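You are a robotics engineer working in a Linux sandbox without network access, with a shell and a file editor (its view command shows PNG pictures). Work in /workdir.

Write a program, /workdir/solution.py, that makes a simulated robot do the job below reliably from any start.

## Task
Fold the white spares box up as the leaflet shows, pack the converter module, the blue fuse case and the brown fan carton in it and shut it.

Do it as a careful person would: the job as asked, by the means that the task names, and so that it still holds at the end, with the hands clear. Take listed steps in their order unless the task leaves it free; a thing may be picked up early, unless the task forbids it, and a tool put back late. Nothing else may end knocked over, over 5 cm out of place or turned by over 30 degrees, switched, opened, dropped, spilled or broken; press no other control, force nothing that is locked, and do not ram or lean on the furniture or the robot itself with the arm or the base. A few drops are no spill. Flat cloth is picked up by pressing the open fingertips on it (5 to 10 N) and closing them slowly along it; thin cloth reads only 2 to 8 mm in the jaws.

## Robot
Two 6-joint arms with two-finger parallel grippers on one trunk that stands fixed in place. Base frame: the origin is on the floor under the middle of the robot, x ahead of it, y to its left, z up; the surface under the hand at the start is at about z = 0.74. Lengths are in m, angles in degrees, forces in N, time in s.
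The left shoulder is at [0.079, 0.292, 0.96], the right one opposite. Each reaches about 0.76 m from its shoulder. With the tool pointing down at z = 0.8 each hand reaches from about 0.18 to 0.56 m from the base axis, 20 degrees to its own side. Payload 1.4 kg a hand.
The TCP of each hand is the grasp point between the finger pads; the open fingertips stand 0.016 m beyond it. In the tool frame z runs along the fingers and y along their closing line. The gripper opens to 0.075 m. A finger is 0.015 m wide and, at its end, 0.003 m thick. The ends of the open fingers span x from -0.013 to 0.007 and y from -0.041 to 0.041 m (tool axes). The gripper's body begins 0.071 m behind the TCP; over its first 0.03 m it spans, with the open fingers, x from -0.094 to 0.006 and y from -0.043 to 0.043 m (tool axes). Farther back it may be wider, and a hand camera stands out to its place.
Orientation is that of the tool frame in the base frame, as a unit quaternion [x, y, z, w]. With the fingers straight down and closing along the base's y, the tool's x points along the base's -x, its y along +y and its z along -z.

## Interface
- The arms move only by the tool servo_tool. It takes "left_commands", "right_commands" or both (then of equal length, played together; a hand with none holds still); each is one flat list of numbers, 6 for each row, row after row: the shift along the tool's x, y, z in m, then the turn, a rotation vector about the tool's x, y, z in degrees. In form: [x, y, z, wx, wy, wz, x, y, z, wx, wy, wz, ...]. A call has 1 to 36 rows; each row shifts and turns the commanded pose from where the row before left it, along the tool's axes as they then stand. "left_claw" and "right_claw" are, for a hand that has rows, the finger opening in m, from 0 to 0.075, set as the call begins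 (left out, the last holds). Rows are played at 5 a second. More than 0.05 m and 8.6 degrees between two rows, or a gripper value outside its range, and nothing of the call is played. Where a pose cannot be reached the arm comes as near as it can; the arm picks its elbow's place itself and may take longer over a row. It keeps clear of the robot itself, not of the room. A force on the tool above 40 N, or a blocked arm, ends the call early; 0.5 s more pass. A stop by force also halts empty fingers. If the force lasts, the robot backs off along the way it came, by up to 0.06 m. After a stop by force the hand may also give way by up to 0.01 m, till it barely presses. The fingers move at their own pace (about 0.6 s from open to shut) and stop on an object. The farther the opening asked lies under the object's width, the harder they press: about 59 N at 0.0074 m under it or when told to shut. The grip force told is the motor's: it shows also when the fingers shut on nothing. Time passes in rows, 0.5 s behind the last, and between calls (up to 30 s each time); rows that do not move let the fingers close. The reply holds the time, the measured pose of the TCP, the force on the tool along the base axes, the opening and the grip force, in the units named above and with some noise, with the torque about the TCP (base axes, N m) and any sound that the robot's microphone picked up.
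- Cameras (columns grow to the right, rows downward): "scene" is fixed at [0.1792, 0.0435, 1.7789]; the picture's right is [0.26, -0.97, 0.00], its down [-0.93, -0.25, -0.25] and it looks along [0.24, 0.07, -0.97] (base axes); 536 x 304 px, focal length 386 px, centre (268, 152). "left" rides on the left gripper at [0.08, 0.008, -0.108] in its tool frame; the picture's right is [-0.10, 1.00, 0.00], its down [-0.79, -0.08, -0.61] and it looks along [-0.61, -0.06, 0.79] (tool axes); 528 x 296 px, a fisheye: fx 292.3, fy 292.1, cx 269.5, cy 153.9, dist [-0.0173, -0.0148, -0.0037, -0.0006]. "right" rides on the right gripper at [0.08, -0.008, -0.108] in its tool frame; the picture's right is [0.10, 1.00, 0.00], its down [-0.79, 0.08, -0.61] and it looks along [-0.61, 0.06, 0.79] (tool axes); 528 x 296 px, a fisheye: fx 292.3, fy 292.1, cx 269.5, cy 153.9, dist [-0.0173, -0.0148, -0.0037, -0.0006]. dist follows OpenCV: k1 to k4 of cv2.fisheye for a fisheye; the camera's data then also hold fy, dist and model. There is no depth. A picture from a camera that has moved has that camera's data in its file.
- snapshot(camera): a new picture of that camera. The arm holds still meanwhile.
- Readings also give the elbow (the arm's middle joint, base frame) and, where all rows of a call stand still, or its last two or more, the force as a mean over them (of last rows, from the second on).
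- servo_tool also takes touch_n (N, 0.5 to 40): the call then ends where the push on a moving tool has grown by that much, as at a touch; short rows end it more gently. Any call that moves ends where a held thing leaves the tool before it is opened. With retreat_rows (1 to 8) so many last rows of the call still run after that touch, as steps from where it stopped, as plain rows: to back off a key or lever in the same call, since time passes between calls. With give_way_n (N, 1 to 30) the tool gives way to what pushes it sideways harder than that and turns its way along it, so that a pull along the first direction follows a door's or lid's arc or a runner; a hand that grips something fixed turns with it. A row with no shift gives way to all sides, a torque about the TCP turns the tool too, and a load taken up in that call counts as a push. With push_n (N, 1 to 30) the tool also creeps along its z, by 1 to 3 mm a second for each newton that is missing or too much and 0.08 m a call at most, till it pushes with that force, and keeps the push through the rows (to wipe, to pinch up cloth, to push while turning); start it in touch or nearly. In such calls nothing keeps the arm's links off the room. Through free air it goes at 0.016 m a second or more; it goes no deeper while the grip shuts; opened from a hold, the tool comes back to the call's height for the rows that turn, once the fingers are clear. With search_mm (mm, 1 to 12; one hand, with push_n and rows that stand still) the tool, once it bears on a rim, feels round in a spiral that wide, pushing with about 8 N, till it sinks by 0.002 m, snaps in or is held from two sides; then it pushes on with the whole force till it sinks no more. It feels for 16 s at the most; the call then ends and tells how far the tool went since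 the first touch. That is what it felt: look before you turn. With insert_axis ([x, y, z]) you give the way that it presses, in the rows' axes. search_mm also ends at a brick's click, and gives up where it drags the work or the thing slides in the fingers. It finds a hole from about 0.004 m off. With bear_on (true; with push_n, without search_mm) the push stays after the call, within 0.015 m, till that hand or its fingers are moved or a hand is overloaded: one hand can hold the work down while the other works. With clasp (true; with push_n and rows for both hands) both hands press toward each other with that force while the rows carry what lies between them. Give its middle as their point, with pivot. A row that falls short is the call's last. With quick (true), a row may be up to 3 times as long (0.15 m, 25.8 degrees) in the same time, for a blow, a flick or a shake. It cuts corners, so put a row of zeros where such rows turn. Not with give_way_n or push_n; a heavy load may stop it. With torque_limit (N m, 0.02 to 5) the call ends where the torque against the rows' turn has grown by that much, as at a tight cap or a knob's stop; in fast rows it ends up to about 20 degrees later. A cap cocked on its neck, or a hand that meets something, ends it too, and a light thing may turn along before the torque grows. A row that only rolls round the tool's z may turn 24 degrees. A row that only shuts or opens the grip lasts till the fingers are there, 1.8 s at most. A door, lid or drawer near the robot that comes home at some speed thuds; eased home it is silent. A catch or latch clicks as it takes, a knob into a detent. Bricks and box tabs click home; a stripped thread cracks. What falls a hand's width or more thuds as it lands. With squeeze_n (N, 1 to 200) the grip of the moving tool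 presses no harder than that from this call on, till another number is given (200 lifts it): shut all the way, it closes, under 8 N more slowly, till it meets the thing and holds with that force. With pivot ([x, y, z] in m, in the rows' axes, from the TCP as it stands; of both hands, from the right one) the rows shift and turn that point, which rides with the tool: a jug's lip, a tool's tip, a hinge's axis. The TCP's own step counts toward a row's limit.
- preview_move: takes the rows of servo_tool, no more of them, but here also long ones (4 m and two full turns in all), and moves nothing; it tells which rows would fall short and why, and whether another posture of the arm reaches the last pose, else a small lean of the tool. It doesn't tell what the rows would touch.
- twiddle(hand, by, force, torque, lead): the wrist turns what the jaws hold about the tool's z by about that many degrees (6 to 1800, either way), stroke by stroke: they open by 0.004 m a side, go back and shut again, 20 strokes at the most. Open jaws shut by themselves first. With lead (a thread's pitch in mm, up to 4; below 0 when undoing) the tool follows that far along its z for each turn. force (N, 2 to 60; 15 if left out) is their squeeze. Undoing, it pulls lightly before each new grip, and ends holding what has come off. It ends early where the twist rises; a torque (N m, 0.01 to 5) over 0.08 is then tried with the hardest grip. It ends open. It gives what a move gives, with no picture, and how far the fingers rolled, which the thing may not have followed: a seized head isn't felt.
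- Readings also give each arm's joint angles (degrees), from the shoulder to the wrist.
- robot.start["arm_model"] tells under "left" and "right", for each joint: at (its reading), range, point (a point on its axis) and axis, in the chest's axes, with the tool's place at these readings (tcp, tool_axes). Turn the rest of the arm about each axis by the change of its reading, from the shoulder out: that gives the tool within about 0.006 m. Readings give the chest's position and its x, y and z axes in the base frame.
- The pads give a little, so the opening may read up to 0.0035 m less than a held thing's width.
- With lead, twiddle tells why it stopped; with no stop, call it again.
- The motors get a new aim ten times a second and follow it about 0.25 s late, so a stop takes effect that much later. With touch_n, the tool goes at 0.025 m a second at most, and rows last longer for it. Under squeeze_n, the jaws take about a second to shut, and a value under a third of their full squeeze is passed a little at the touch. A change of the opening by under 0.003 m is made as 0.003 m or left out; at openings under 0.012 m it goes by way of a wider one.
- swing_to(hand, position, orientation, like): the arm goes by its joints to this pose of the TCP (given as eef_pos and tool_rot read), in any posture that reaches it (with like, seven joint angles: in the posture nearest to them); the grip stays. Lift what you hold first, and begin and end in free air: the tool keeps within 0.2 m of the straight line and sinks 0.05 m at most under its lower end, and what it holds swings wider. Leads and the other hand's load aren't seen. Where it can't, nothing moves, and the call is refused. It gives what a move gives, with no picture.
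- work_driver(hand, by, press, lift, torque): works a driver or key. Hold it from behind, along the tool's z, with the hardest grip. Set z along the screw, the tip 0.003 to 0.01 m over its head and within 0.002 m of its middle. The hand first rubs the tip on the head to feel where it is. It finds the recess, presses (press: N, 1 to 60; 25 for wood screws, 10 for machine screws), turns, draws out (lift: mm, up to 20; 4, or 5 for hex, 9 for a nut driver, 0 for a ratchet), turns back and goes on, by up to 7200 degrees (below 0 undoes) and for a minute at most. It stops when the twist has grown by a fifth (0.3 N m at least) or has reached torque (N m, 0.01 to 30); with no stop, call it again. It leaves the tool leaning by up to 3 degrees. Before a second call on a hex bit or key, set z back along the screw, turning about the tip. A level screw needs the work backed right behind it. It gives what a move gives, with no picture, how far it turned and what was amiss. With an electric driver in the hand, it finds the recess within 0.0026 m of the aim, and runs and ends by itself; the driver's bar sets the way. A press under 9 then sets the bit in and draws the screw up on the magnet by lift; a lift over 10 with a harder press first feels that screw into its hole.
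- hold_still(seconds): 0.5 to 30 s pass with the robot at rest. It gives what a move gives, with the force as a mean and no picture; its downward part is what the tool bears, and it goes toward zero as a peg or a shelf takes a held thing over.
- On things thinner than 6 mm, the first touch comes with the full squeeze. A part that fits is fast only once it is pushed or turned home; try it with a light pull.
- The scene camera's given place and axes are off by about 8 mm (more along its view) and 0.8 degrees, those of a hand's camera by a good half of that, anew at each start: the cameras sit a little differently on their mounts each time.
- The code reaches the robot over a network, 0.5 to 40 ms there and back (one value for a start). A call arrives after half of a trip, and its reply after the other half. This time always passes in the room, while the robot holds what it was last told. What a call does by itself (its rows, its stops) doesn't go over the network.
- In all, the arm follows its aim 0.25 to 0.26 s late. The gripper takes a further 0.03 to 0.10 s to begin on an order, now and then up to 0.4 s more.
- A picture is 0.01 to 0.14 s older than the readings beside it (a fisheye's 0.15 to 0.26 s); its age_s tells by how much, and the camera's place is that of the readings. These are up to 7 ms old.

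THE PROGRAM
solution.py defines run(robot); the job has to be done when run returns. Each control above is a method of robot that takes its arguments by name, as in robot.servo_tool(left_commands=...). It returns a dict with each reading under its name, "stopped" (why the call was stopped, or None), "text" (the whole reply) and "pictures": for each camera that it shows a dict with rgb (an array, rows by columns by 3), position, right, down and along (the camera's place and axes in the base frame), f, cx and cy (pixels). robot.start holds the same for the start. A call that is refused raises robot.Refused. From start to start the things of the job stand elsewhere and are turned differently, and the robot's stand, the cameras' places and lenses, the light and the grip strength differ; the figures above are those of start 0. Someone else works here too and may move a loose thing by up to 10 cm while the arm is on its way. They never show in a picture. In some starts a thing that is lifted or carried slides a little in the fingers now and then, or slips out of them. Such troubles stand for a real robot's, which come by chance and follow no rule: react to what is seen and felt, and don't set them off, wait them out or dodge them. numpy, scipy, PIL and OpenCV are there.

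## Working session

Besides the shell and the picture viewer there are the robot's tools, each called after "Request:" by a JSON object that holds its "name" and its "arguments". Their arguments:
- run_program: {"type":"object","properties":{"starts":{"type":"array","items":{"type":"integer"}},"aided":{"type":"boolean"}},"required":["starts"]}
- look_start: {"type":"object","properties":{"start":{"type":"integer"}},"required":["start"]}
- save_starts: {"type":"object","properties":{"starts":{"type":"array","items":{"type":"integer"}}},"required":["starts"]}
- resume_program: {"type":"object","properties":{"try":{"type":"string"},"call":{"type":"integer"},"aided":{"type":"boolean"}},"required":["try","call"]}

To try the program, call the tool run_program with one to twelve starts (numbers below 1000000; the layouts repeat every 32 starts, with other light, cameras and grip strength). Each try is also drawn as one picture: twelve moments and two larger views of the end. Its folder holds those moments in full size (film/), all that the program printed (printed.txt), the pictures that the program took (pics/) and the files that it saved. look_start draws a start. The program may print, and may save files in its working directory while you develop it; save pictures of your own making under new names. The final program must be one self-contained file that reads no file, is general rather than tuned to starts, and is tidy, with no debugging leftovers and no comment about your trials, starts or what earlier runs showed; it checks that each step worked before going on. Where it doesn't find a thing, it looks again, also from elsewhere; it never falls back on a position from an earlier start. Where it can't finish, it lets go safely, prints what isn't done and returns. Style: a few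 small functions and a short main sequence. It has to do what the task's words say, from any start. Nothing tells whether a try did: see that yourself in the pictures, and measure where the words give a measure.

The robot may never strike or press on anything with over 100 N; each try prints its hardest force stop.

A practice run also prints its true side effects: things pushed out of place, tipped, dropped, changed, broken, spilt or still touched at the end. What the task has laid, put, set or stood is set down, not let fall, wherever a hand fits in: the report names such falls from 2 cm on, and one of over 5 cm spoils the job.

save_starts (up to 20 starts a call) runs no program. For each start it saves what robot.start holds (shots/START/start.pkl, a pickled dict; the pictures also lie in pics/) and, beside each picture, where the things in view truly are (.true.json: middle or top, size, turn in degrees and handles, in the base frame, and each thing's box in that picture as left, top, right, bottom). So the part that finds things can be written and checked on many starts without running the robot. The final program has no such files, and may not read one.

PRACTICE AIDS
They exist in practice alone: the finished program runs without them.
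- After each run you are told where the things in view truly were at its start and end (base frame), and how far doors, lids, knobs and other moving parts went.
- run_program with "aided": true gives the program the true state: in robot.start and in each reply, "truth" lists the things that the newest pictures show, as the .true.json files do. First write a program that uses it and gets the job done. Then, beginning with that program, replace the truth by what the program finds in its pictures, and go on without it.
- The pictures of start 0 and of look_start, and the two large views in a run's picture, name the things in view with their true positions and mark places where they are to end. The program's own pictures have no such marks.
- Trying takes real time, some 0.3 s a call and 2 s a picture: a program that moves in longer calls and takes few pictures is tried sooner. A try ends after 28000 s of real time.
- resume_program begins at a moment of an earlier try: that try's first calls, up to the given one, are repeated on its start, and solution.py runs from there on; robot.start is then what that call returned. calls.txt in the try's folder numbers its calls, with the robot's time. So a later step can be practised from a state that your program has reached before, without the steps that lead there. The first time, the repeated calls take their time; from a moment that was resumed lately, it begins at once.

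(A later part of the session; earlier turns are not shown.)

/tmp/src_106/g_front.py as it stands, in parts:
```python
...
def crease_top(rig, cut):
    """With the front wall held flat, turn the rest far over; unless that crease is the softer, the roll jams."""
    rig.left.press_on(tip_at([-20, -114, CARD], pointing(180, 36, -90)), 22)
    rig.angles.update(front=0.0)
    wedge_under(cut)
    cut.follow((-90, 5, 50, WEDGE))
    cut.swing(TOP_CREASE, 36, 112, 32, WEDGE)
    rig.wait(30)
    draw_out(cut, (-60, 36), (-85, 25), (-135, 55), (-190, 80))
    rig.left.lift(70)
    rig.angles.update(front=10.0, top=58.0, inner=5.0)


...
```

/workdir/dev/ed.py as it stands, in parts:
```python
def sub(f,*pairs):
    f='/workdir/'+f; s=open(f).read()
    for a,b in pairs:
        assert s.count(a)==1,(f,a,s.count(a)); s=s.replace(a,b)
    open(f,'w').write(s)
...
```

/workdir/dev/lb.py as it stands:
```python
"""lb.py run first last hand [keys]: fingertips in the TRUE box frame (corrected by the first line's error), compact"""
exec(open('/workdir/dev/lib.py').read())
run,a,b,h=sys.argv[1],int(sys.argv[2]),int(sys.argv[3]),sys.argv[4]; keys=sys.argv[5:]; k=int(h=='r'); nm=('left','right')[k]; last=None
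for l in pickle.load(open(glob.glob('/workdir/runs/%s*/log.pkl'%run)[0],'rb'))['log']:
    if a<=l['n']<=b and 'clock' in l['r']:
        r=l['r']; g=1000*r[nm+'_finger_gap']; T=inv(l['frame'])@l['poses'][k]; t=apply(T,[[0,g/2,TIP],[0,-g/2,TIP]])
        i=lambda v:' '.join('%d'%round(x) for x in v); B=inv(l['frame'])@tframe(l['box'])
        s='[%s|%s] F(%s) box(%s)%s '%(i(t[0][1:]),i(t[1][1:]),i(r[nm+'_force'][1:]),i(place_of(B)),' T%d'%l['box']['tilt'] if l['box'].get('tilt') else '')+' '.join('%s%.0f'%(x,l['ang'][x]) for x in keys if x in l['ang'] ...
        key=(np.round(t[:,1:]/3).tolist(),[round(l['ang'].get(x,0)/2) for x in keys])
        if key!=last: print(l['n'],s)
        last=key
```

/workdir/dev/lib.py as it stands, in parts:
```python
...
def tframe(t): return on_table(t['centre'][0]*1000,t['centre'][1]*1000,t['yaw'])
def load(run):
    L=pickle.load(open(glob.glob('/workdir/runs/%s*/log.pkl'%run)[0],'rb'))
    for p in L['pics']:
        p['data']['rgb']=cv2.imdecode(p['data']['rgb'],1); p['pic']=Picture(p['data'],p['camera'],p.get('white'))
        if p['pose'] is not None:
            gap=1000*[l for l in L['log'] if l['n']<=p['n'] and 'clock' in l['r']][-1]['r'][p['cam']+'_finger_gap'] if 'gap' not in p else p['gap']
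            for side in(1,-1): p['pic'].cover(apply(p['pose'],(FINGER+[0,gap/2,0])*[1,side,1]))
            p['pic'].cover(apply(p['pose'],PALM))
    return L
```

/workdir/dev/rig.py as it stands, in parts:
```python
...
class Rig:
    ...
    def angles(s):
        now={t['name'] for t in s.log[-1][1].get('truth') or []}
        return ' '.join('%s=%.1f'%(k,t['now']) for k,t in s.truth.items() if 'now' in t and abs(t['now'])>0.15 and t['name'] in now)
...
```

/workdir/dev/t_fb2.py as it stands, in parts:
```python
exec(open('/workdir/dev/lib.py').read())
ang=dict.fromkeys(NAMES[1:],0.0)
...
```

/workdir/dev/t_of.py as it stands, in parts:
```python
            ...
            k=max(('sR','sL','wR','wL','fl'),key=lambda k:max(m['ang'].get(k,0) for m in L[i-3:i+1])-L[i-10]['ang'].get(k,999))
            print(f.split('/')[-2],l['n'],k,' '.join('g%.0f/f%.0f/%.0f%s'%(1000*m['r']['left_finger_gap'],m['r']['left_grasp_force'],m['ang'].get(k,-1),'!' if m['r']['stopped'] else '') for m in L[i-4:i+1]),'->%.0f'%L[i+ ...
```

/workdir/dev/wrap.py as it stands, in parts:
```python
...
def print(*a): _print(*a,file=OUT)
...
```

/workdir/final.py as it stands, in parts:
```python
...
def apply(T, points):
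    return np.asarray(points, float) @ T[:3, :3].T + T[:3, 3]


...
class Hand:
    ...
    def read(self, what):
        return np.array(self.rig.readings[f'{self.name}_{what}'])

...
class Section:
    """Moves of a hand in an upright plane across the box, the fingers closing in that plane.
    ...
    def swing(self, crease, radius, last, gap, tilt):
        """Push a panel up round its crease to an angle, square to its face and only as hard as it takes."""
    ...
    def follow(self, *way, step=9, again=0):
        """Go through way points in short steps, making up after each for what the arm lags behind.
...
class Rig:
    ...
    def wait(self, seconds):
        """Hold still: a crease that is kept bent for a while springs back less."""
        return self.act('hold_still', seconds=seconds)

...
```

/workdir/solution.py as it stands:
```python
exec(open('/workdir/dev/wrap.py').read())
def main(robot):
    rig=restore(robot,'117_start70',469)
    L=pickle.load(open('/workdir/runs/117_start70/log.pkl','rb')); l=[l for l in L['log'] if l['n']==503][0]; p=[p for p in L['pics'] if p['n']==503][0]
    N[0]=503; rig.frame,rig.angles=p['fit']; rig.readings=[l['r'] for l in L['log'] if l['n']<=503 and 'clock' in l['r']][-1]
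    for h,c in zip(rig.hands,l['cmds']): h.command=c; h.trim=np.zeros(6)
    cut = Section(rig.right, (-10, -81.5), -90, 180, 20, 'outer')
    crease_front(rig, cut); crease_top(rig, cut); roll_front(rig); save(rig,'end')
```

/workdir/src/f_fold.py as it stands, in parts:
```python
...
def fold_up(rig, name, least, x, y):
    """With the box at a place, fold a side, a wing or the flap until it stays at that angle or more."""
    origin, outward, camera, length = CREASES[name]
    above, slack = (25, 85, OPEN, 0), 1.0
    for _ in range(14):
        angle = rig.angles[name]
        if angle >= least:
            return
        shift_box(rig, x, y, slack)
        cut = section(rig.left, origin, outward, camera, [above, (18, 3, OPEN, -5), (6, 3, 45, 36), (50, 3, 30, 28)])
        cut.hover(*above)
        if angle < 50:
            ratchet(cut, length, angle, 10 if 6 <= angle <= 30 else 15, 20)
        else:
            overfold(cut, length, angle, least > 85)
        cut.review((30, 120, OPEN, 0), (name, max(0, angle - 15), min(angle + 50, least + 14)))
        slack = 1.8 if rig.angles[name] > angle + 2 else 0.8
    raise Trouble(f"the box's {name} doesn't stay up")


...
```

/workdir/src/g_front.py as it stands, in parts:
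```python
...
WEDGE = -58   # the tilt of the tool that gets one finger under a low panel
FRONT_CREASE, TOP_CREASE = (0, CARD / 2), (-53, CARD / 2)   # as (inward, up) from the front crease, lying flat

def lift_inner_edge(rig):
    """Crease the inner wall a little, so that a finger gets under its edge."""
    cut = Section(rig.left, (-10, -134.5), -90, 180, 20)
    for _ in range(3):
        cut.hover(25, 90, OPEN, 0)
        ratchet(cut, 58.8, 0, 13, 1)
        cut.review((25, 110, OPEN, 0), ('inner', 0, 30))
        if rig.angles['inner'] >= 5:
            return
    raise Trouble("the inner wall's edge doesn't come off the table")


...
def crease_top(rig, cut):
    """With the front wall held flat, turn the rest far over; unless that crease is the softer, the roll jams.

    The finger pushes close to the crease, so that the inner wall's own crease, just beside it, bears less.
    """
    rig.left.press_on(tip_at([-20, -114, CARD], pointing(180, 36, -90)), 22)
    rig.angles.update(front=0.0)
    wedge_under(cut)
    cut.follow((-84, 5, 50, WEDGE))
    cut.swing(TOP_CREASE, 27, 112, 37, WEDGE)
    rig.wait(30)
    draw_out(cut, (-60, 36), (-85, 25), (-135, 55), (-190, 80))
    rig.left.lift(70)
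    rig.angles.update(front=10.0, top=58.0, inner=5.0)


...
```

```bash
cd /workdir; cp solution.py dev/res70.py; cp v/bundle_116.py solution.py; grep -E "^##|STOP" runs/118_start70/out.txt | head -8 | cut -c1-200; python dev/lb.py 118_start70 504 600 r fw wt iw | cut -c1-80;  grep -E "^##" runs/118_start70/out.txt | tail -1
```

```text
## 611 crease_top t=1217 real 1169 sL 81 ebL 84 efL 84 iw 15 fw 9 wt 43 efR 83 sR 81 ebR 84
## 657 raise_front t=1285 real 1249 sL 80 ebL 84 efL 87 iw 15 fw 80 wt 43 efR 87 sR 80 ebR 84
660 STOP stopped in row 1 (right hand): the held thing left the tool ['follow:808', 'go:777', 'play:640']
## 672 roll_over t=1301 real 1272 sL 91 ebL 84 efL 89 iw 135 fw 86 wt -4 efR 89 sR 91 ebR 84
673 STOP stopped in row 4 (right hand): the held thing left the tool ['pinch_home:1448', 'go:777', 'play:640']
## 683 pinch_home t=1330 real 1320 sL 82 ebL 84 efL 84 iw 79 fw 52 wt 28 efR 84 sR 82 ebR 84
## 691 front_stands=False t=1343 real 1334 sL 82 ebL 84 efL 84 iw 79 fw 52 wt 28 efR 84 sR 82 ebR 84
## 726 raise_front t=1400 real 1401 sL 81 ebL 84 efL 88 iw 77 fw 80 wt 27 efR 88 sR 81 ebR 84
504 [-610 238|-663 238] F(0 1) box(16 1 0) fw-0 wt-1 iw11
506 [-611 243|-664 243] F(0 0) box(19 -1 1) fw-0 wt-1 iw11
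509 [-611 243|-664 243] F(0 0) box(19 -1 1) fw0 wt-1
511 [-175 139|-216 76] F(0 0) box(19 -1 1) fw0 wt-1 iw11
513 [-173 80|-213 17] F(0 2) box(20 -6 1) fw0 wt-1 iw11
514 [-173 75|-213 11] F(0 2) box(20 -6 1) fw0 wt-1 iw11
516 [-168 73|-207 9] F(0 1) box(20 -6 1) fw0 wt-1 iw11
517 [-164 69|-203 5] F(-1 1) box(20 -6 1) fw0 wt-1 iw11
518 [-159 69|-199 5] F(-1 0) box(20 -6 1) fw0 wt-1 iw11
519 [-155 69|-195 5] F(-1 1) box(20 -6 1) fw0 wt-1 iw11
520 [-151 69|-191 5] F(0 0) box(20 -6 1) fw0 wt-1 iw11
521 [-145 69|-185 5] F(0 1) box(20 -6 1) fw0 wt-1 iw11
522 [-132 85|-171 21] F(-1 -2) box(20 -6 1) fw6 wt3 iw16
523 [-130 96|-169 32] F(-1 -2) box(20 -6 1) fw10 wt5 iw17
524 [-128 100|-168 37] F(-1 -3) box(20 -6 1) fw13 wt5 iw17
525 [-126 102|-167 40] F(-2 -2) box(20 -6 1) fw14 wt6 iw18
526 [-124 106|-165 43] F(-1 -2) box(20 -6 1) fw16 wt6 iw19
527 [-122 110|-163 48] F(-2 -2) box(20 -6 1) fw19 wt6 iw19
528 [-118 117|-158 54] F(-1 -2) box(20 -6 1) fw22 wt7 iw21
529 [-114 121|-155 58] F(-3 -2) box(20 -6 1) fw25 wt8 iw21
530 [-110 126|-151 63] F(-2 -1) box(20 -6 1) fw30 wt8 iw21
531 [-105 132|-145 69] F(-3 -2) box(20 -6 1) fw35 wt8 iw21
532 [-97 138|-137 75] F(-3 -2) box(20 -6 1) fw41 wt8 iw21
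533 [-90 142|-130 78] F(-3 -1) box(20 -6 1) fw46 wt8 iw21
534 [-84 145|-124 82] F(-2 -1) box(20 -6 1) fw51 wt8 iw21
535 [-76 149|-117 86] F(-4 -1) box(20 -6 1) fw56 wt8 iw21
536 [-76 149|-116 86] F(-3 1) box(20 -6 1) fw58 wt7 iw20
537 [-234 143|-274 80] F(2 -1) box(20 -6 1) fw31 wt1 iw13
541 [-227 139|-267 75] F(0 -1) box(19 1 0) fw31 wt1 iw13
542 [-227 139|-267 75] F(1 -1) box(19 1 0) fw23 wt1 iw13
543 [-227 139|-267 75] F(0 -1) box(19 1 0) fw20 wt1 iw13
545 [-227 139|-267 75] F(0 -2) box(19 1 0) fw18 wt1 iw13
547 [-227 139|-267 75] F(0 -1) box(19 1 0) fw0 wt1 iw13
549 [-165 131|-205 68] F(0 0) box(19 1 0) fw0 wt1 iw13
551 [-171 79|-211 15] F(0 2) box(20 -5 1) fw0 wt1 iw13
552 [-172 77|-212 14] F(1 0) box(20 -5 1) fw0 wt1 iw13
553 [-169 72|-209 9] F(0 -1) box(20 -5 1) fw0 wt1 iw13
554 [-165 69|-204 5] F(-1 2) box(20 -5 1) fw0 wt1 iw13
555 [-159 69|-199 5] F(-1 2) box(20 -5 1) fw0 wt1 iw13
556 [-154 68|-194 4] F(0 0) box(20 -5 1) fw0 wt1 iw13
557 [-150 69|-190 6] F(0 0) box(20 -5 1) fw0 wt1 iw13
558 [-146 69|-186 5] F(0 0) box(20 -5 1) fw0 wt1 iw13
559 [-145 61|-180 4] F(-1 1) box(20 -5 1) fw0 wt1 iw13
560 [-143 54|-174 4] F(-1 1) box(20 -5 1) fw0 wt2 iw13
561 [-142 47|-169 5] F(-1 1) box(20 -5 1) fw0 wt2 iw14
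562 [-144 42|-163 10] F(-1 0) box(20 -5 1) fw0 wt5 iw18
563 [-143 41|-163 10] F(-1 -2) box(20 -5 1) fw0 wt5 iw18
564 [-142 42|-161 11] F(0 0) box(20 -5 1) fw0 wt6 iw19
565 [-141 44|-161 12] F(-2 -1) box(20 -5 1) fw0 wt6 iw20
566 [-140 46|-160 14] F(-1 -2) box(20 -5 1) fw0 wt8 iw21
567 [-140 47|-159 15] F(-1 -4) box(20 -5 1) fw0 wt8 iw22
568 [-139 47|-159 16] F(-2 -1) box(20 -5 1) fw0 wt8 iw22
569 [-138 48|-158 17] F(-2 -2) box(20 -5 1) fw0 wt9 iw23
570 [-138 48|-157 17] F(-3 -2) box(20 -5 1) fw0 wt9 iw23
573 [-136 50|-156 18] F(-4 -5) box(20 -4 1) fw0 wt10 iw24
575 [-136 51|-156 20] F(-6 -3) box(20 -4 1) fw0 wt11 iw25
576 [-135 53|-155 21] F(-5 -3) box(20 -4 1) fw0 wt14 iw27
577 [-134 53|-154 21] F(-6 -4) box(20 -4 1) fw0 wt14 iw27
579 [-133 54|-153 22] F(-6 -4) box(20 -4 1) fw0 wt14 iw29
580 [-133 54|-153 22] F(-8 -5) box(20 -4 1) fw0 wt15 iw30
581 [-131 58|-150 26] F(-8 -4) box(20 -4 1) fw0 wt22 iw30
582 [-129 57|-149 25] F(-9 -1) box(20 -4 1) fw0 wt24 iw30
583 [-127 59|-146 28] F(-8 -2) box(20 -4 1) fw0 wt31 iw31
584 [-124 60|-144 28] F(-10 0) box(20 -4 1) fw0 wt37 iw31
585 [-119 62|-139 30] F(-8 -1) box(20 -4 1) fw0 wt49 iw31
586 [-117 61|-136 30] F(-7 0) box(20 -4 1) fw0 wt55 iw31
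587 [-115 61|-135 29] F(-8 3) box(20 -4 1) fw0 wt58 iw31
588 [-113 61|-133 30] F(-8 2) box(20 -4 1) fw0 wt63 iw31
589 [-113 56|-133 25] F(-8 3) box(20 -4 1) fw0 wt64 iw28
591 [-112 57|-132 26] F(-8 2) box(20 -4 1) fw0 wt67 iw28
592 [-111 54|-132 22] F(-9 2) box(20 -4 1) fw0 wt69 iw27
593 [-111 53|-131 22] F(-9 2) box(20 -4 1) fw0 wt71 iw26
594 [-111 52|-131 21] F(-11 5) box(20 -4 1) fw0 wt71 iw26
595 [-110 53|-131 21] F(-11 5) box(20 -4 1) fw0 wt71 iw25
596 [-110 53|-130 22] F(-11 4) box(20 -3 1) fw0 wt72 iw24
598 [-109 53|-130 22] F(-12 4) box(20 -3 1) fw0 wt73 iw24
599 [-109 53|-130 22] F(-11 6) box(20 -3 1) fw0 wt74 iw23
## 877 front_stands=False t=1660 real 1743 sL 82 ebL 84 efL 84 iw 79 fw 53 wt 28 efR 84 sR 82 ebR 83
```

```bash
cd /workdir; python - <<'EOF'
exec(open('/workdir/dev/lib.py').read())
import re
out=[]
for d in sorted(glob.glob('/workdir/runs/11[157]_*')):
    log=pickle.load(open(d+'/log.pkl','rb'))['log']
    L=[l for l in log if 'lift_inner_edge' in l['by'] and 'ratchet' in l['by'] and 'clock' in l['r']]
    end=[l for l in log if 'lift_inner_edge' in l['by']][-1]
    def row(l):
        g=1000*l['r']['left_finger_gap']; T=inv(l['frame'])@l['poses'][0]; t=apply(T,[[0,g/2,TIP],[0,-g/2,TIP]]); t=t[np.argsort(-t[:,1])]
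        return 'A%4.0f,%2.0f B%4.0f,%2.0f g%2.0f'%(t[0,1],t[0,2],t[1,1],t[1,2],g)
    w=[l for l in L if l['tool']=='hold_still']
    if not w: print(d[-11:],'no hold'); continue
    w=w[-1]; i=L.index(w); B=inv(w['frame'])@tframe(w['box'])
    out.append((end['ang'].get('iw',-1),'%s %s | %s | fw %.0f wt %.0f iw %.0f dy %.0f -> wt %.0f iw %.0f n%d'%(d[-11:],row(L[i-2]),row(w),w['ang'].get('fw',-9),w['ang'].get('wt',-9),w['ang'].get('iw',-9),B[1,3],end['ang'].get('wt',-9),end['ang'].get('iw',-9),len(L))))
for o in sorted(out): print(o[1])
EOF
```

```text
115_start59 A-133, 1 B-194,-1 g62 | A-135, 0 B-150, 9 g17 | fw -0 wt 5 iw -1 dy -3 -> wt 5 iw -1 n9
115_start40 A-134, 3 B-193, 0 g59 | A-132, 1 B-175,31 g52 | fw -0 wt 24 iw 15 dy 1 -> wt 6 iw 0 n9
115_start57 A-132, 3 B-193, 1 g62 | A-131, 0 B-175,30 g53 | fw -0 wt 24 iw 16 dy 9 -> wt 7 iw 1 n9
117_start78 A-132, 3 B-193, 1 g61 | A-131, 3 B-174,33 g53 | fw -0 wt 23 iw 16 dy 7 -> wt 6 iw 1 n9
115_start51 A-133, 1 B-194,-1 g61 | A-132, 1 B-176,31 g53 | fw -0 wt 24 iw 16 dy 1 -> wt 6 iw 1 n9
111_start52 A-132, 2 B-193, 0 g60 | A-130, 2 B-174,32 g53 | fw -0 wt 22 iw 17 dy 7 -> wt 5 iw 2 n9
111_start39 A-136, 1 B-194,-0 g59 | A-133, 0 B-177,31 g53 | fw -0 wt 22 iw 17 dy -5 -> wt 5 iw 2 n9
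117_start82 A-135, 1 B-194,-1 g59 | A-134,-0 B-177,30 g52 | fw -0 wt 22 iw 18 dy -6 -> wt 5 iw 2 n9
117_start76 A-134, 2 B-195, 1 g61 | A-134, 3 B-176,33 g52 | fw -0 wt 20 iw 19 dy 1 -> wt 5 iw 3 n9
117_start83 A-135, 1 B-194,-1 g59 | A-134, 1 B-177,32 g53 | fw -0 wt 22 iw 19 dy 5 -> wt 5 iw 3 n9
111_start47 A-133, 2 B-194,-0 g60 | A-132, 1 B-176,31 g53 | fw -0 wt 20 iw 20 dy 1 -> wt 4 iw 4 n9
115_start62 A-134, 2 B-194,-1 g61 | A-134, 1 B-178,31 g53 | fw -0 wt 21 iw 20 dy 3 -> wt 5 iw 4 n9
117_start73 A-137, 2 B-194, 0 g57 | A-132, 1 B-176,32 g53 | fw -0 wt 18 iw 22 dy 4 -> wt 4 iw 6 n9
111_start33 A-134, 3 B-193, 1 g59 | A-131, 3 B-174,33 g53 | fw -0 wt 18 iw 23 dy 1 -> wt 4 iw 6 n9
117_start84 A-136, 3 B-194, 1 g58 | A-133, 3 B-176,33 g53 | fw -0 wt 18 iw 23 dy -4 -> wt 4 iw 6 n9
111_start55 A-133, 5 B-192, 2 g59 | A-131, 2 B-174,32 g53 | fw -0 wt 18 iw 23 dy 6 -> wt 4 iw 6 n9
117_start80 A-135, 2 B-193,-1 g58 | A-131, 1 B-174,32 g53 | fw -0 wt 18 iw 23 dy -3 -> wt 3 iw 6 n9
115_start36 A-134, 1 B-192,-2 g59 | A-131, 1 B-175,31 g53 | fw -0 wt 17 iw 24 dy 2 -> wt 4 iw 6 n9
117_start69 A-136, 4 B-194, 2 g58 | A-131, 2 B-175,33 g53 | fw -0 wt 17 iw 24 dy 2 -> wt 4 iw 6 n9
117_start81 A-138, 3 B-195, 1 g57 | A-135, 1 B-178,32 g52 | fw -0 wt 17 iw 24 dy 7 -> wt 4 iw 6 n9
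115_start33 A-137, 3 B-193, 1 g56 | A-131, 3 B-174,33 g53 | fw -0 wt 16 iw 25 dy 0 -> wt 4 iw 7 n9
117_start79 A-136, 2 B-194,-0 g58 | A-132, 2 B-175,32 g53 | fw -0 wt 17 iw 24 dy -3 -> wt 3 iw 7 n9
115_start61 A-139, 1 B-195,-1 g56 | A-133,-0 B-176,30 g52 | fw -0 wt 12 iw 28 dy 1 -> wt 0 iw 9 n9
117_start77 A-136, 5 B-194, 2 g58 | A-132, 3 B-176,34 g54 | fw -0 wt 13 iw 29 dy 6 -> wt 2 iw 9 n9
115_start63 A-137, 1 B-194,-1 g56 | A-133, 1 B-177,31 g53 | fw -0 wt 12 iw 29 dy 2 -> wt 0 iw 9 n9
115_start58 A-134, 3 B-192, 1 g59 | A-131, 2 B-174,32 g52 | fw -0 wt 12 iw 29 dy 8 -> wt 1 iw 10 n9
111_start54 A-137, 4 B-194, 2 g58 | A-133, 2 B-176,32 g53 | fw -0 wt 12 iw 30 dy 5 -> wt 0 iw 10 n9
117_start70 A-139, 0 B-194,-2 g55 | A-140, 1 B-178,28 g47 | fw -0 wt 8 iw 31 dy -1 -> wt -1 iw 11 n9
```

```bash
cd /workdir; python - <<'EOF'
exec(open('/workdir/dev/lib.py').read())
import re
for d in ['115_start59','115_start57','117_start78','111_start39','117_start82','117_start84','115_start58','115_start61','115_start63','117_start70']:
    log=pickle.load(open('/workdir/runs/'+d+'/log.pkl','rb'))['log']
    L=[l for l in log if 'lift_inner_edge' in l['by'] and 'ratchet' in l['by'] and 'clock' in l['r']]
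    def row(l):
        g=1000*l['r']['left_finger_gap']; T=inv(l['frame'])@l['poses'][0]; t=apply(T,[[0,g/2,TIP],[0,-g/2,TIP]]); t=t[np.argsort(-t[:,1])]
        B=inv(l['frame'])@tframe(l['box'])
        return 'A%.0f,%.0f B%.0f,%.0f g%.1f G%.0f F%.0f,%.0f y%.0f'%(t[0,1],t[0,2],t[1,1],t[1,2],g,l['r']['left_grasp_force'],*l['r']['left_force'][1:],B[1,3])
    print(d,' | '.join(row(l) for l in L[:6]))
    G=[l['r']['left_grasp_force'] for l in log if 'clock' in l['r']]; print('   max grip',max(G),'t',[round(b['r']['clock']-a['r']['clock'],1) for a,b in zip(L,L[1:])])
EOF
```

```text
115_start59 A-125,7 B-199,1 g74.8 G0 F2,5 y-2 | A-129,7 B-195,2 g66.8 G0 F-1,4 y-2 | A-131,1 B-197,-1 g66.4 G0 F-0,18 y-2 | A-133,1 B-194,-1 g61.8 G12 F-1,17 y-3 | A-132,-0 B-168,24 g44.0 G0 F0,14 y-1 | A-135,0 B-150,9 g17.4 G0 F-1,14 y-3
   max grip 50.4 t [0.9, 0.9, 1.6, 2.1, 1.5, 1.1, 1.1, 2.1]
115_start57 A-125,8 B-199,2 g74.3 G0 F1,5 y10 | A-130,7 B-197,2 g67.2 G0 F-0,5 y10 | A-130,3 B-197,1 g66.8 G0 F1,20 y10 | A-132,3 B-193,1 g61.9 G8 F1,19 y8 | A-131,0 B-175,30 g52.9 G14 F0,21 y9 | A-131,0 B-175,30 g52.9 G14 F1,20 y9
   max grip 50.4 t [0.9, 0.9, 1.6, 2.3, 1.5, 1.1, 1.1, 1.9]
117_start78 A-125,9 B-199,3 g74.4 G0 F0,7 y8 | A-129,9 B-196,3 g67.3 G0 F-2,4 y8 | A-130,4 B-197,1 g67.0 G0 F-1,20 y8 | A-132,3 B-193,1 g61.3 G8 F0,18 y6 | A-131,3 B-175,33 g52.9 G14 F1,21 y7 | A-131,3 B-174,33 g52.9 G14 F-1,19 y7
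   max grip 52.4 t [0.9, 0.9, 1.5, 2.1, 1.5, 1.2, 1.1, 1.9]
111_start39 A-127,7 B-201,2 g74.5 G0 F2,5 y-3 | A-131,6 B-198,2 g66.4 G0 F-1,5 y-3 | A-133,1 B-199,-0 g65.9 G0 F1,20 y-3 | A-136,1 B-194,-0 g58.9 G9 F0,18 y-5 | A-133,1 B-177,31 g53.2 G15 F-0,20 y-5 | A-133,0 B-177,31 g53.2 G15 F0,20 y-5
   max grip 52.9 t [0.9, 0.9, 1.6, 2.1, 1.5, 1.3, 1.2, 1.9]
117_start82 A-126,7 B-201,2 g74.8 G0 F2,6 y-5 | A-131,7 B-198,2 g66.7 G0 F0,4 y-5 | A-133,1 B-200,-1 g66.4 G0 F1,17 y-5 | A-135,1 B-194,-1 g59.2 G11 F-1,18 y-7 | A-133,-0 B-177,30 g52.8 G15 F-1,19 y-6 | A-134,-0 B-177,30 g52.5 G15 F-1,19 y-6
   max grip 55.5 t [0.9, 0.9, 1.6, 2.1, 1.5, 1.4, 1.1, 1.9]
117_start84 A-127,9 B-201,3 g74.4 G0 F1,5 y-1 | A-131,8 B-198,3 g67.2 G0 F0,6 y-1 | A-132,3 B-199,1 g67.0 G0 F2,19 y-1 | A-136,3 B-194,1 g58.2 G12 F-0,19 y-4 | A-133,3 B-176,33 g53.0 G13 F-0,21 y-4 | A-133,3 B-176,33 g52.9 G12 F-1,20 y-4
   max grip 58.7 t [0.9, 1.0, 1.5, 2.1, 1.5, 1.4, 1.1, 2.1]
115_start58 A-126,8 B-201,3 g74.7 G0 F2,4 y10 | A-131,7 B-198,3 g66.7 G0 F0,5 y10 | A-131,3 B-198,1 g66.3 G0 F3,20 y10 | A-134,3 B-192,1 g58.6 G9 F-0,18 y8 | A-131,2 B-174,32 g52.1 G12 F1,20 y8 | A-131,2 B-174,32 g52.1 G11 F0,21 y8
   max grip 53.5 t [0.9, 1.2, 1.5, 2.3, 1.5, 1.1, 1.1, 2.0]
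115_start61 A-125,8 B-200,2 g74.9 G0 F1,6 y3 | A-130,7 B-197,2 g66.8 G0 F-2,3 y3 | A-132,1 B-199,-1 g66.5 G0 F-1,21 y3 | A-139,1 B-195,-1 g56.0 G11 F-2,17 y1 | A-133,-0 B-176,30 g52.5 G12 F-3,17 y1 | A-133,-0 B-176,30 g52.5 G11 F-3,17 y1
   max grip 55.5 t [1.0, 0.9, 1.6, 2.1, 1.6, 1.3, 1.2, 1.9]
115_start63 A-127,8 B-202,2 g74.9 G0 F0,4 y4 | A-131,7 B-197,2 g66.7 G0 F0,3 y4 | A-133,1 B-200,-1 g66.7 G0 F1,19 y4 | A-137,1 B-194,-1 g56.4 G9 F-1,17 y2 | A-133,1 B-177,31 g52.8 G11 F-1,19 y2 | A-133,1 B-177,31 g52.8 G10 F-1,18 y2
   max grip 57.4 t [1.0, 0.9, 1.5, 2.1, 1.5, 1.4, 1.1, 1.9]
117_start70 A-127,7 B-201,1 g74.5 G0 F1,6 y2 | A-131,6 B-198,1 g67.5 G0 F-2,4 y2 | A-134,0 B-201,-2 g67.1 G0 F0,18 y2 | A-139,0 B-194,-2 g55.0 G9 F-0,16 y-1 | A-140,1 B-178,28 g47.2 G11 F-4,16 y-1 | A-140,1 B-178,28 g47.2 G11 F-4,15 y-1
   max grip 60.8 t [0.9, 1.0, 1.5, 2.1, 1.5, 1.1, 1.2, 1.9]
```

```bash
cd /workdir; python dev/sm.py 117 | tr -d '\n' | sed 's/117_start/\n\n&/g' | sed -E 's/ t=[0-9]+//g; s/#[0-9]+ /#/g' | cut -c1-1100
```

```text
117_start69  #survey S S Dbl Dbr Dco  #make_room sR:13 21 28 34 73 82 T S S sL:17 25 30 292!F40(ratchet) 35 313!F40(fold_up,ratchet) 61 80 81  #fold_sides S ebR:84 efR:84 ebL:85 efL:84  #fold_ears S S iw:6  #crease_top  #raise_front  #roll_over 655 HEARD click, click  #pinch_home  #front_stands=True  #press_roll  #front_stands=True  #fold_front C wR:19 29 36 74 97 C wL:9/17@805 25 30 35 73 95 fl:15/20@913 30 73 C 90  #crease_lid bw:29  #raise_lid  #pack_parts  #swing_lid_over  #tuck_flap  #press_lid  #lid_is_shut=True  #shut_lid

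117_start70  #survey S S T S S T S S Dbr Dco  #make_room sR:19 26 29 36 73 S 81 T S S sL:0/6@297 S 23 34 73 81  #fold_sides S S ebR:84 efR:84 ebL:85 efL:84  #fold_ears S S iw:11  #crease_top 596MISS 601MISS  #raise_front  #roll_over  #pinch_home  #front_stands=False 670MISS 674MISS  #raise_front 718!left(follow)  #roll_over  #pinch_home  #front_stands=False 741MISS 745MISS  #raise_front 784!left(follow) 788!left(follow)  #roll_over 791!left(pinch_home)  #pinch_home  #front_stands=False 811MISS 815MISS  #raise_front  #roll_over  #pinch_home  #front_stands=False TROUBLE the front wall's tabs don't catch

117_start73  #survey T S S T S Dbl Dco  #make_room sR:9 129!F40(ratchet) 17 22 27 32 S 209!F40(ratchet) 62 232!F40(overfold) 64 S S 81 S S 314!F40(ratchet) sL:18 24 30 73 392!F40(overfold) 73 S S 81  #fold_sides S ebR:84 efR:84 ebL:84 efL:84  #fold_ears S S iw:6  #crease_top  #raise_front 730!F40(follow) 734!left(follow)  #roll_over  #pinch_home  #front_stands=True 762 HEARD click, click  #press_roll  #front_stands=True  #fold_front C wR:0/8@792 C 812!blk(ratchet) 22 29 34 74 94 C wL:12/16@922 26 32 73 93 fl:20 30 74 89  #crease_lid bw:32  #raise_lid 1134!F40(pick_up)  #pack_parts  #swing_lid_over  #tuck_flap  #press_lid  #lid_is_shut=True  #shut_lid

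117_start76  #survey S T S T S T S Dco  #make_room S T sR:11 S 11 S 18 24 216!F40(ratchet) 29 40 75 82 S S sL:16 23 28 32 S 34 37 S 74 82  #fold_sides S ebR:84 efR:84 ebL:84 efL:84  #fold_ears S S iw:7/3@576  #crease_top  #raise_front  #roll_over 717!left(pinch_home) 717 HEARD click, click  #pinch_home  #front_stands=True  #press_roll  #front_stands=True  #fold_front C wR:15/11@768 21 30 40 75 98 C 884!F40(ratchet) wL:22 28 33 37 74 97 C fl:15/19@1022 30 37 C 75 90  #crease_lid bw:25  #raise_lid  #pack_parts  #swing_lid_over  #tuck_flap  #press_lid  #lid_is_shut=True  #shut_lid

117_start77  #survey S S Dco Dbr  #make_room sR:10 98!F40(ratchet) 14 20 28 153!F40(ratchet) 33 73 82 S S sL:17 24 29 282!F40(ratchet) 33 73 82  #fold_sides S S ebR:84 efR:85 ebL:84 efL:84  #fold_ears S S iw:9  #crease_top  #raise_front 600!left(follow)  #roll_over  #pinch_home  #front_stands=True 627 HEARD click, click  #press_roll  #front_stands=True  #fold_front C wR:14 667!F40(fold_up,ratchet) 26 34 74 97 C wL:18 25 33 74 92 C fl:16 28 38 73 91  #crease_lid bw:26  #raise_lid Dbl  #pack_parts  #swing_lid_over  #tuck_flap  #press_lid  #lid_is_shut=True  #shut_lid

117_start78  #survey S T S Dco  #make_room sR:12 108!F40(ratchet) 19 23 29 35 S 73 210!F40(overfold) 73 S S 82 S sL:15 22 27 30 33 41 73 S 81  #fold_sides S ebR:84 efR:84 ebL:85 efL:84  #fold_ears S S iw:6/1@540  #crease_top  #raise_front 676!F40(follow)  #roll_over 687 HEARD click, click  #pinch_home  #front_stands=True  #press_roll  #front_stands=True  #fold_front C wR:0/15@734 24 33 73 99 C wL:12/0@834 12/0@850 C 9/0@877 7/0@891 5/0@906 C 0 21 27 974!F40(ratchet) 35 74 92 C fl:19 31 73 90  #crease_lid bw:32/25@1137  #raise_lid Dco  #pack_parts  #swing_lid_over  #tuck_flap  #press_lid  #lid_is_shut=True  #shut_lid

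117_start79  #survey S T T S Dbr  #make_room T S T S T S T S S sR:12 17 174!F40(ratchet) 21 28 31 S 42 255!F40(ratchet) 63 81 S S T S sL:16 22 27 31 33 S 40 73 82  #fold_sides S S ebR:84 efR:84 ebL:85 efL:84  #fold_ears S S iw:7  #crease_top  #raise_front 751!left(follow) 752!left()  #roll_over  #pinch_home  #front_stands=True 778 HEARD click, click  #press_roll  #front_stands=True  #fold_front C wR:16 24 32 71 97 C wL:22 32/28@930 33 39 74 95 C fl:18 29 73 90  #crease_lid bw:29  #raise_lid  #pack_parts  #swing_lid_over  #tuck_flap  #press_lid  #lid_is_shut=True  #shut_lid

117_start80  #survey S T T S S Dbl Dbr Dco  #make_room T S sR:9 16 29 34 37 S 73 82 S S sL:18 313!F40(ratchet) 23 28 32 366!F40(ratchet) 35 43 63 81  #fold_sides S ebR:84 efR:84 ebL:84 efL:84  #fold_ears S S iw:6  #crease_top  #raise_front 693!left(follow)  #roll_over 700 HEARD click, click  #pinch_home  #front_stands=True  #press_roll  #front_stands=True  #fold_front C wR:10 22 31 39 75 98 C wL:18 25 32 35 38 75 95 fl:19 31 C 71 93  #crease_lid bw:28  #raise_lid  #pack_parts  #swing_lid_over  #tuck_flap  #press_lid  #lid_is_shut=True  #shut_lid

117_start81  #survey S T S Dco  #make_room sR:10 104!F40(ratchet) 22 30 140!F40(ratchet) 34 44 75 82 S sL:17 24 28 279!F40(ratchet) 32 34 S 329!F40(ratchet) 32 S 37 72 81  #fold_sides S ebR:84 efR:84 ebL:85 efL:84  #fold_ears S iw:6  #crease_top  #raise_front  #roll_over 659 HEARD click, click  #pinch_home  #front_stands=True  #press_roll  #front_stands=True  #fold_front C wR:18 27 35 45 74 98 C 820!F40(ratchet) wL:0/15@828 26 38 75 94 fl:16/20@923 30 39 C 74 90  #crease_lid bw:26  #raise_lid  #pack_parts  #swing_lid_over  #tuck_flap  #press_lid  #lid_is_shut=True  #shut_lid

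117_start82  #survey S T T S Dco  #make_room S sR:15 21 28 33 43 205!F40(ratchet) 60 S 81 S sL:1 17 23 28 31 32 370!F40(ratchet) 33 T S S 416!F40(ratchet) 45 75 82  #fold_sides S ebR:84 efR:84 ebL:85 efL:84  #fold_ears S S iw:7/2@582  #crease_top  #raise_front 723!F40(follow)  #roll_over 730!left(pinch_home) 730 HEARD click, click  #pinch_home  #front_stands=True  #press_roll  #front_stands=True  #fold_front C wR:0/18@782 31 37 74 97 C wL:26/21@887 28 33 36 73 94 fl:20 31 C 38 72 89  #crease_lid bw:26/22@1112  #raise_lid  #pack_parts  #swing_lid_over  #tuck_flap  #press_lid  #lid_is_shut=True  #shut_lid

117_start83  #survey S T S T S T S Dco  #make_room sR:11 20 27 32 S 73 83 S sL:16 21 26 31 323!F40(ratchet) 33 35 T S 380!F40(ratchet) 73 81  #fold_sides S ebR:84 efR:84 ebL:84 efL:84  #fold_ears S S iw:8/3@530  #crease_top  #raise_front  #roll_over 673 HEARD click, click  #pinch_home  #front_stands=True  #press_roll  #front_stands=True  #fold_front C wR:0/17@720 30 34 41 73 98 C wL:0/20@844 33 40 74 95 fl:20 32 C 40 71 90  #crease_lid bw:23  #raise_lid  #pack_parts  #swing_lid_over  #tuck_flap  #press_lid  #lid_is_shut=True  #shut_lid

117_start84  #survey S T S T S  #make_room 89!F40(fold_up,ratchet) sR:11 109!F40(ratchet) 21 130!F40(ratchet) 23 30 34 S 74 82 S sL:17 24 28 32 35 73 354!F40(overfold) 73 T S 82  #fold_sides S S ebR:84 efR:83 ebL:84 efL:84  #fold_ears S S iw:10/6@537  #crease_top  #raise_front  #roll_over 677!left(pinch_home) 682 HEARD click, click  #pinch_home  #front_stands=True  #press_roll  #front_stands=True  #fold_front C wR:16 742!F40(fold_up,ratchet) 28 760!F40(ratchet) 36 779!F40(ratchet) 66 94 C 831!F40(ratchet) wL:19 26 31 38 74 95 fl:20 31 42 70 90  #crease_lid bw:25  #raise_lid Dbl  #pack_parts  #swing_lid_over  #tuck_flap  #press_lid  #lid_is_shut=True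  #shut_lid
```

```bash
cd /workdir; python - <<'EOF'
exec(open('/workdir/dev/ed.py').read())
sub('src/g_front.py',
('''    """With the front wall held flat, turn the rest far over; unless that crease is the softer, the roll jams.

    The finger pushes close to the crease, so that the inner wall's own crease, just beside it, bears less.
    """''','''    """With the front wall held flat, turn the rest far over; unless that crease is the softer, the roll jams."""'''),
('''    cut.follow((-84, 5, 50, WEDGE))
    cut.swing(TOP_CREASE, 27, 112, 37, WEDGE)''','''    cut.follow((-90, 5, 50, WEDGE))
    cut.swing(TOP_CREASE, 36, 112, 32, WEDGE)'''),
('''    """Crease the inner wall a little, so that a finger gets under its edge."""
    cut = Section(rig.left, (-10, -134.5), -90, 180, 20)
    for _ in range(3):
''','''    """Crease the inner wall a little, so that a finger gets under its edge.

    The holding finger stands well in, off the narrow top, whose crease is to take the most of the bend.
    """
    for inset in (3.5, 2, 0):
        cut = Section(rig.left, (-10, inset - 134.5), -90, 180, 20)
'''))
sub('src/f_fold.py',
('for _ in range(14):','for _ in range(16):'),
('''        slack = 1.8 if rig.angles[name] > angle + 2 else 0.8
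''','''        risen = rig.angles[name] > angle + 2
        slack = 1.8 if risen else 0.8
        if not risen and rig.angles[name] < 16:
            rig.angles[name] = 0.0   # so low a panel is hard to tell from a flat one
'''))
EOF
sed -n '/^def search_angle/,/^$/p' src/b_box.py; python dev/dry.py '[(15,378,765),(7,340,735),(6,175,555)]' | grep -v "^0 " | tail; cp dev/full.py solution.py
```

```text
def search_angle(picture, frame, angles, name, low, high):
    """The angle of one crease, from low to high, that the picture bears out best; None if its panel doesn't show."""
    def evidence(angle):
        trial = {**angles, name: angle}
        edges = Edges(picture, frame, trial)
        found, _, _, due = edges.find(picture, frame, trial, 2.5)
        own = np.isin(edges.owner, branch(name))
        return found.sum() - 0.6 * (due & ~found).sum() - abs(angle - angles[name]) / 20, found[own].sum(), angle
    _, count, angle = max(map(evidence, np.arange(low, high + 1, 2.5)))
    return angle if count >= 9 else None

== 15
501 1326.3000000000013 6.846058130264282
straddle.l:J39/d455 ratchet.l:J40/d455 fold_ear.l:J28/d175 pinch_home.r:J35/d139 press_roll.l:J57/d8 carry_box.l:J60/d3
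== 7
515 1343.3000000000018 6.864274263381958
press_roll.l:J69/d8 carry_box.l:J73/d4 raise_lid.l:J74/d129
== 6
505 1319.700000000002 6.707014322280884
press_roll.l:J65/d6 carry_box.l:J67/d5 raise_lid.l:J74/d129
```

Request:
{"name": "run_program", "arguments": {"starts": [70,85,86,87,88,89,90,91,92,93,94,95], "aided": true}}

```text
start 70: the program ran to its end; ended at 1571 s after 845 calls; force stops 2, the hardest at 40 N; side effects: none; picture: runs/119_start70/film.png
truly, at the start (base frame, m): white spares box middle [0.381, 0.34, 0.741], turned -29.0 degrees; converter module middle [0.519, -0.032, 0.749], turned -93.0 degrees; white spares box inside top [0.382, 0.342, 0.743], turned -29.0 degrees; blue fuse case middle [0.361, -0.171, 0.749], turned -147.0 degrees; brown fan carton middle [0.375, -0.019, 0.749], turned -35.0 degrees; white spares box front wall middle [0.329, 0.245, 0.741], turned to -0.0 degrees (shut 90.0, open 0.0); white spares box wall top middle [0.315, 0.219, 0.741], turned to -0.0 degrees (shut 90.0, open 0.0); white spares box inner wall middle [0.301, 0.193, 0.741], turned to -0.0 degrees (shut 90.0, open 0.0); white spares box left front ear middle [0.217, 0.307, 0.741], turned to -0.0 degrees (shut 90.0, open 0.0); white spares box right front ear middle [0.442, 0.185, 0.741], turned to -0.0 degrees (shut 90.0, open 0.0); white spares box left side middle [0.269, 0.402, 0.741], turned to 0.0 degrees (shut 90.0, open 0.0); white spares box right side middle [0.494, 0.279, 0.741], turned to 0.0 degrees (shut 90.0, open 0.0); white spares box back wall middle [0.433, 0.436, 0.741], turned to -0.0 degrees (shut 90.0, open 0.0); white spares box left back ear middle [0.32, 0.496, 0.741], turned to 0.0 degrees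 (shut 90.0, open 0.0); white spares box right back ear middle [0.545, 0.374, 0.741], turned to 0.0 degrees (shut 90.0, open 0.0); leaflet middle [0.684, 0.256, 0.873], turned -101.0 degrees
truly, at the end (base frame, m): white spares box middle [0.418, 0.193, 0.741], turned 5.0 degrees; converter module middle [0.568, -0.192, 0.749], turned -93.0 degrees; white spares box inside top [0.418, 0.195, 0.743], turned 5.0 degrees; blue fuse case middle [0.361, -0.171, 0.749], turned -147.0 degrees; brown fan carton middle [0.463, -0.136, 0.749], turned -35.0 degrees; white spares box left side middle [0.313, 0.185, 0.768], turned to 81.7 degrees (shut 90.0, open 0.0); white spares box left front ear middle [0.348, 0.106, 0.772], turned to 84.0 degrees (shut 90.0, open 0.0); white spares box left back ear middle [0.335, 0.268, 0.772], turned to 83.5 degrees (shut 90.0, open 0.0); white spares box inner wall middle [0.425, 0.103, 0.8], turned to 71.9 degrees (shut 90.0, open 0.0); white spares box front wall middle [0.426, 0.095, 0.763], turned to 52.5 degrees (shut 90.0, open 0.0); white spares box back wall middle [0.409, 0.301, 0.742], turned to 0.1 degrees (shut 90.0, open 0.0); white spares box right front ear middle [0.501, 0.118, 0.772], turned to 84.0 degrees (shut 90.0, open 0.0); white spares box right back ear middle [0.488, 0.28, 0.772], turned to 83.5 degrees (shut 90.0, open 0.0); white spares box right side middle [0.523, 0.201, 0.768], turned to 81.3 degrees (shut 90.0, open 0.0); white spares box left lid wing middle [0.284, 0.397, 0.742], turned to 0.1 degrees (shut 90.0, open 0.0); white spares box lid middle [0.401, 0.404, 0.742], turned to -0.2 degrees (shut 90.0, open 0.0)
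truly, parts that move: white spares box front wall turns from 90 (shut) to 0 (open) degrees: -0 at the start, -1 to 91.6 on the way, 52.5 at the end; white spares box wall top turns from 90 (shut) to 0 (open) degrees: -0 at the start, -0.2 to 63.4 on the way, 33 at the end; white spares box inner wall turns from 90 (shut) to 0 (open) degrees: -0 at the start, -0.1 to 121 on the way, 71.9 at the end; white spares box left front ear turns from 90 (shut) to 0 (open) degrees: -0 at the start, -3.7 to 140.7 on the way, 84 at the end; white spares box right front ear turns from 90 (shut) to 0 (open) degrees: -0 at the start, -2.8 to 140.7 on the way, 84 at the end; white spares box left side turns from 90 (shut) to 0 (open) degrees: 0 at the start, 0 to 136.4 on the way, 81.7 at the end; white spares box right side turns from 90 (shut) to 0 (open) degrees: 0 at the start, 0 to 135.9 on the way, 81.3 at the end; white spares box back wall turns from 90 (shut) to 0 (open) degrees: -0 at the start, -0.9 to 0.3 on the way, 0.1 at the end

start 85: the program ran to its end; ended at 2429 s after 1196 calls; force stops 8, the hardest at 40 N; side effects: none; picture: runs/119_start85/film.png
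truly, at the start (base frame, m): white spares box middle [0.424, 0.104, 0.741], turned 5.0 degrees; converter module middle [0.541, -0.26, 0.749], turned 87.0 degrees; white spares box inside top [0.424, 0.106, 0.743], turned 5.0 degrees; blue fuse case middle [0.477, -0.165, 0.749], turned -150.0 degrees; brown fan carton middle [0.421, -0.256, 0.749], turned 54.0 degrees; white spares box left side middle [0.296, 0.093, 0.741], turned to 0.0 degrees (shut 90.0, open 0.0); white spares box left back ear middle [0.287, 0.2, 0.741], turned to 0.0 degrees (shut 90.0, open 0.0); white spares box left front ear middle [0.306, -0.014, 0.741], turned to -0.0 degrees (shut 90.0, open 0.0); white spares box back wall middle [0.415, 0.212, 0.741], turned to -0.0 degrees (shut 90.0, open 0.0); white spares box front wall middle [0.433, -0.004, 0.741], turned to -0.0 degrees (shut 90.0, open 0.0); white spares box wall top middle [0.436, -0.033, 0.741], turned to -0.0 degrees (shut 90.0, open 0.0); white spares box left lid wing middle [0.288, 0.308, 0.741], turned to 0.0 degrees (shut 90.0, open 0.0); white spares box inner wall middle [0.438, -0.063, 0.741], turned to -0.0 degrees (shut 90.0, open 0.0); white spares box lid middle [0.406, 0.315, 0.741], turned to 0.0 degrees (shut 90.0, open 0.0); white spares box right side middle [0.552, 0.115, 0.741], turned to 0.0 degrees (shut 90.0, open 0.0); white spares box right back ear middle [0.542, 0.222, 0.741], turned to 0.0 degrees (shut 90.0, open 0.0)
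truly, at the end (base frame, m): white spares box middle [0.433, 0.008, 0.741], turned -2.0 degrees; converter module middle [0.401, 0.043, 0.752], turned -2.0 degrees; white spares box inside top [0.433, 0.01, 0.743], turned -2.0 degrees; blue fuse case middle [0.399, -0.017, 0.752], turned 178.0 degrees; brown fan carton middle [0.478, -0.006, 0.752], turned 89.0 degrees; white spares box left front ear middle [0.358, -0.068, 0.768], turned to 89.6 degrees (shut 90.0, open 0.0); white spares box wall top middle [0.431, -0.071, 0.794], turned to 90.5 degrees (shut 90.0, open 0.0); white spares box left lid wing middle [0.338, 0.014, 0.775], turned to 95.9 degrees (shut 90.0, open 0.0); white spares box lid flap middle [0.431, -0.062, 0.775], turned to 88.1 degrees (shut 90.0, open 0.0); white spares box left side middle [0.332, 0.011, 0.768], turned to 89.5 degrees (shut 90.0, open 0.0); white spares box front wall middle [0.431, -0.074, 0.768], turned to 89.5 degrees (shut 90.0, open 0.0); white spares box inner wall middle [0.431, -0.067, 0.768], turned to 88.7 degrees (shut 90.0, open 0.0); white spares box lid middle [0.433, 0.015, 0.796], turned to 91.5 degrees (shut 90.0, open 0.0); white spares box left back ear middle [0.363, 0.089, 0.768], turned to 89.5 degrees (shut 90.0, open 0.0); white spares box back wall middle [0.436, 0.09, 0.768], turned to 87.6 degrees (shut 90.0, open 0.0); white spares box right lid wing middle [0.53, 0.008, 0.775], turned to 90.9 degrees (shut 90.0, open 0.0)
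truly, parts that move: white spares box left side turns from 90 (shut) to 0 (open) degrees: 0 at the start, 0 to 137.3 on the way, 89.5 at the end; white spares box left back ear turns from 90 (shut) to 0 (open) degrees: 0 at the start, -5.4 to 141.6 on the way, 89.5 at the end; white spares box left front ear turns from 90 (shut) to 0 (open) degrees: -0 at the start, -5.4 to 140.2 on the way, 89.6 at the end; white spares box back wall turns from 90 (shut) to 0 (open) degrees: -0 at the start, -0.9 to 90.5 on the way, 87.6 at the end; white spares box front wall turns from 90 (shut) to 0 (open) degrees: -0 at the start, -2.4 to 91.7 on the way, 89.5 at the end; white spares box wall top turns from 90 (shut) to 0 (open) degrees: -0 at the start, -0.2 to 100.7 on the way, 90.5 at the end; white spares box left lid wing turns from 90 (shut) to 0 (open) degrees: 0 at the start, 0 to 160.9 on the way, 95.9 at the end; white spares box inner wall turns from 90 (shut) to 0 (open) degrees: -0 at the start, -0.1 to 109.7 on the way, 88.7 at the end

start 86: the program ran to its end; ended at 2594 s after 1313 calls; force stops 5, the hardest at 40 N; side effects: none; picture: runs/119_start86/film.png
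truly, at the start (base frame, m): white spares box middle [0.504, 0.164, 0.741], turned -172.0 degrees; converter module middle [0.584, -0.33, 0.749], turned -4.0 degrees; white spares box inside top [0.504, 0.163, 0.743], turned -172.0 degrees; blue fuse case middle [0.383, -0.219, 0.749], turned 83.0 degrees; brown fan carton middle [0.595, -0.24, 0.749], turned 97.0 degrees; white spares box right back ear middle [0.391, 0.041, 0.741], turned to 0.0 degrees (shut 90.0, open 0.0); white spares box right side middle [0.377, 0.147, 0.741], turned to 0.0 degrees (shut 90.0, open 0.0); white spares box right lid wing middle [0.415, -0.064, 0.741], turned to 0.0 degrees (shut 90.0, open 0.0); white spares box right front ear middle [0.363, 0.254, 0.741], turned to -0.0 degrees (shut 90.0, open 0.0); white spares box back wall middle [0.518, 0.057, 0.741], turned to -0.0 degrees (shut 90.0, open 0.0); white spares box lid middle [0.531, -0.045, 0.741], turned to 0.0 degrees (shut 90.0, open 0.0); white spares box front wall middle [0.489, 0.272, 0.741], turned to -0.0 degrees (shut 90.0, open 0.0); white spares box wall top middle [0.486, 0.301, 0.741], turned to -0.0 degrees (shut 90.0, open 0.0); white spares box lid flap middle [0.544, -0.143, 0.741], turned to 0.0 degrees (shut 90.0, open 0.0); white spares box inner wall middle [0.482, 0.33, 0.741], turned to -0.0 degrees (shut 90.0, open 0.0)
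truly, at the end (base frame, m): white spares box middle [0.42, 0.027, 0.741], turned -5.0 degrees; converter module middle [0.392, 0.063, 0.752], turned -5.0 degrees; white spares box inside top [0.421, 0.029, 0.743], turned -5.0 degrees; blue fuse case middle [0.383, 0.004, 0.752], turned -5.0 degrees; brown fan carton middle [0.465, 0.012, 0.752], turned 85.0 degrees; white spares box left front ear middle [0.342, -0.045, 0.768], turned to 89.6 degrees (shut 90.0, open 0.0); white spares box wall top middle [0.414, -0.051, 0.794], turned to 90.6 degrees (shut 90.0, open 0.0); white spares box lid flap middle [0.415, -0.043, 0.774], turned to 87.9 degrees (shut 90.0, open 0.0); white spares box front wall middle [0.414, -0.055, 0.768], turned to 89.5 degrees (shut 90.0, open 0.0); white spares box inner wall middle [0.414, -0.048, 0.768], turned to 88.6 degrees (shut 90.0, open 0.0); white spares box left lid wing middle [0.325, 0.038, 0.775], turned to 91.4 degrees (shut 90.0, open 0.0); white spares box left side middle [0.319, 0.035, 0.768], turned to 89.5 degrees (shut 90.0, open 0.0); white spares box lid middle [0.421, 0.034, 0.795], turned to 91.8 degrees (shut 90.0, open 0.0); white spares box left back ear middle [0.355, 0.111, 0.768], turned to 89.5 degrees (shut 90.0, open 0.0); white spares box right lid wing middle [0.517, 0.023, 0.775], turned to 92.0 degrees (shut 90.0, open 0.0); white spares box back wall middle [0.427, 0.109, 0.768], turned to 87.6 degrees (shut 90.0, open 0.0)
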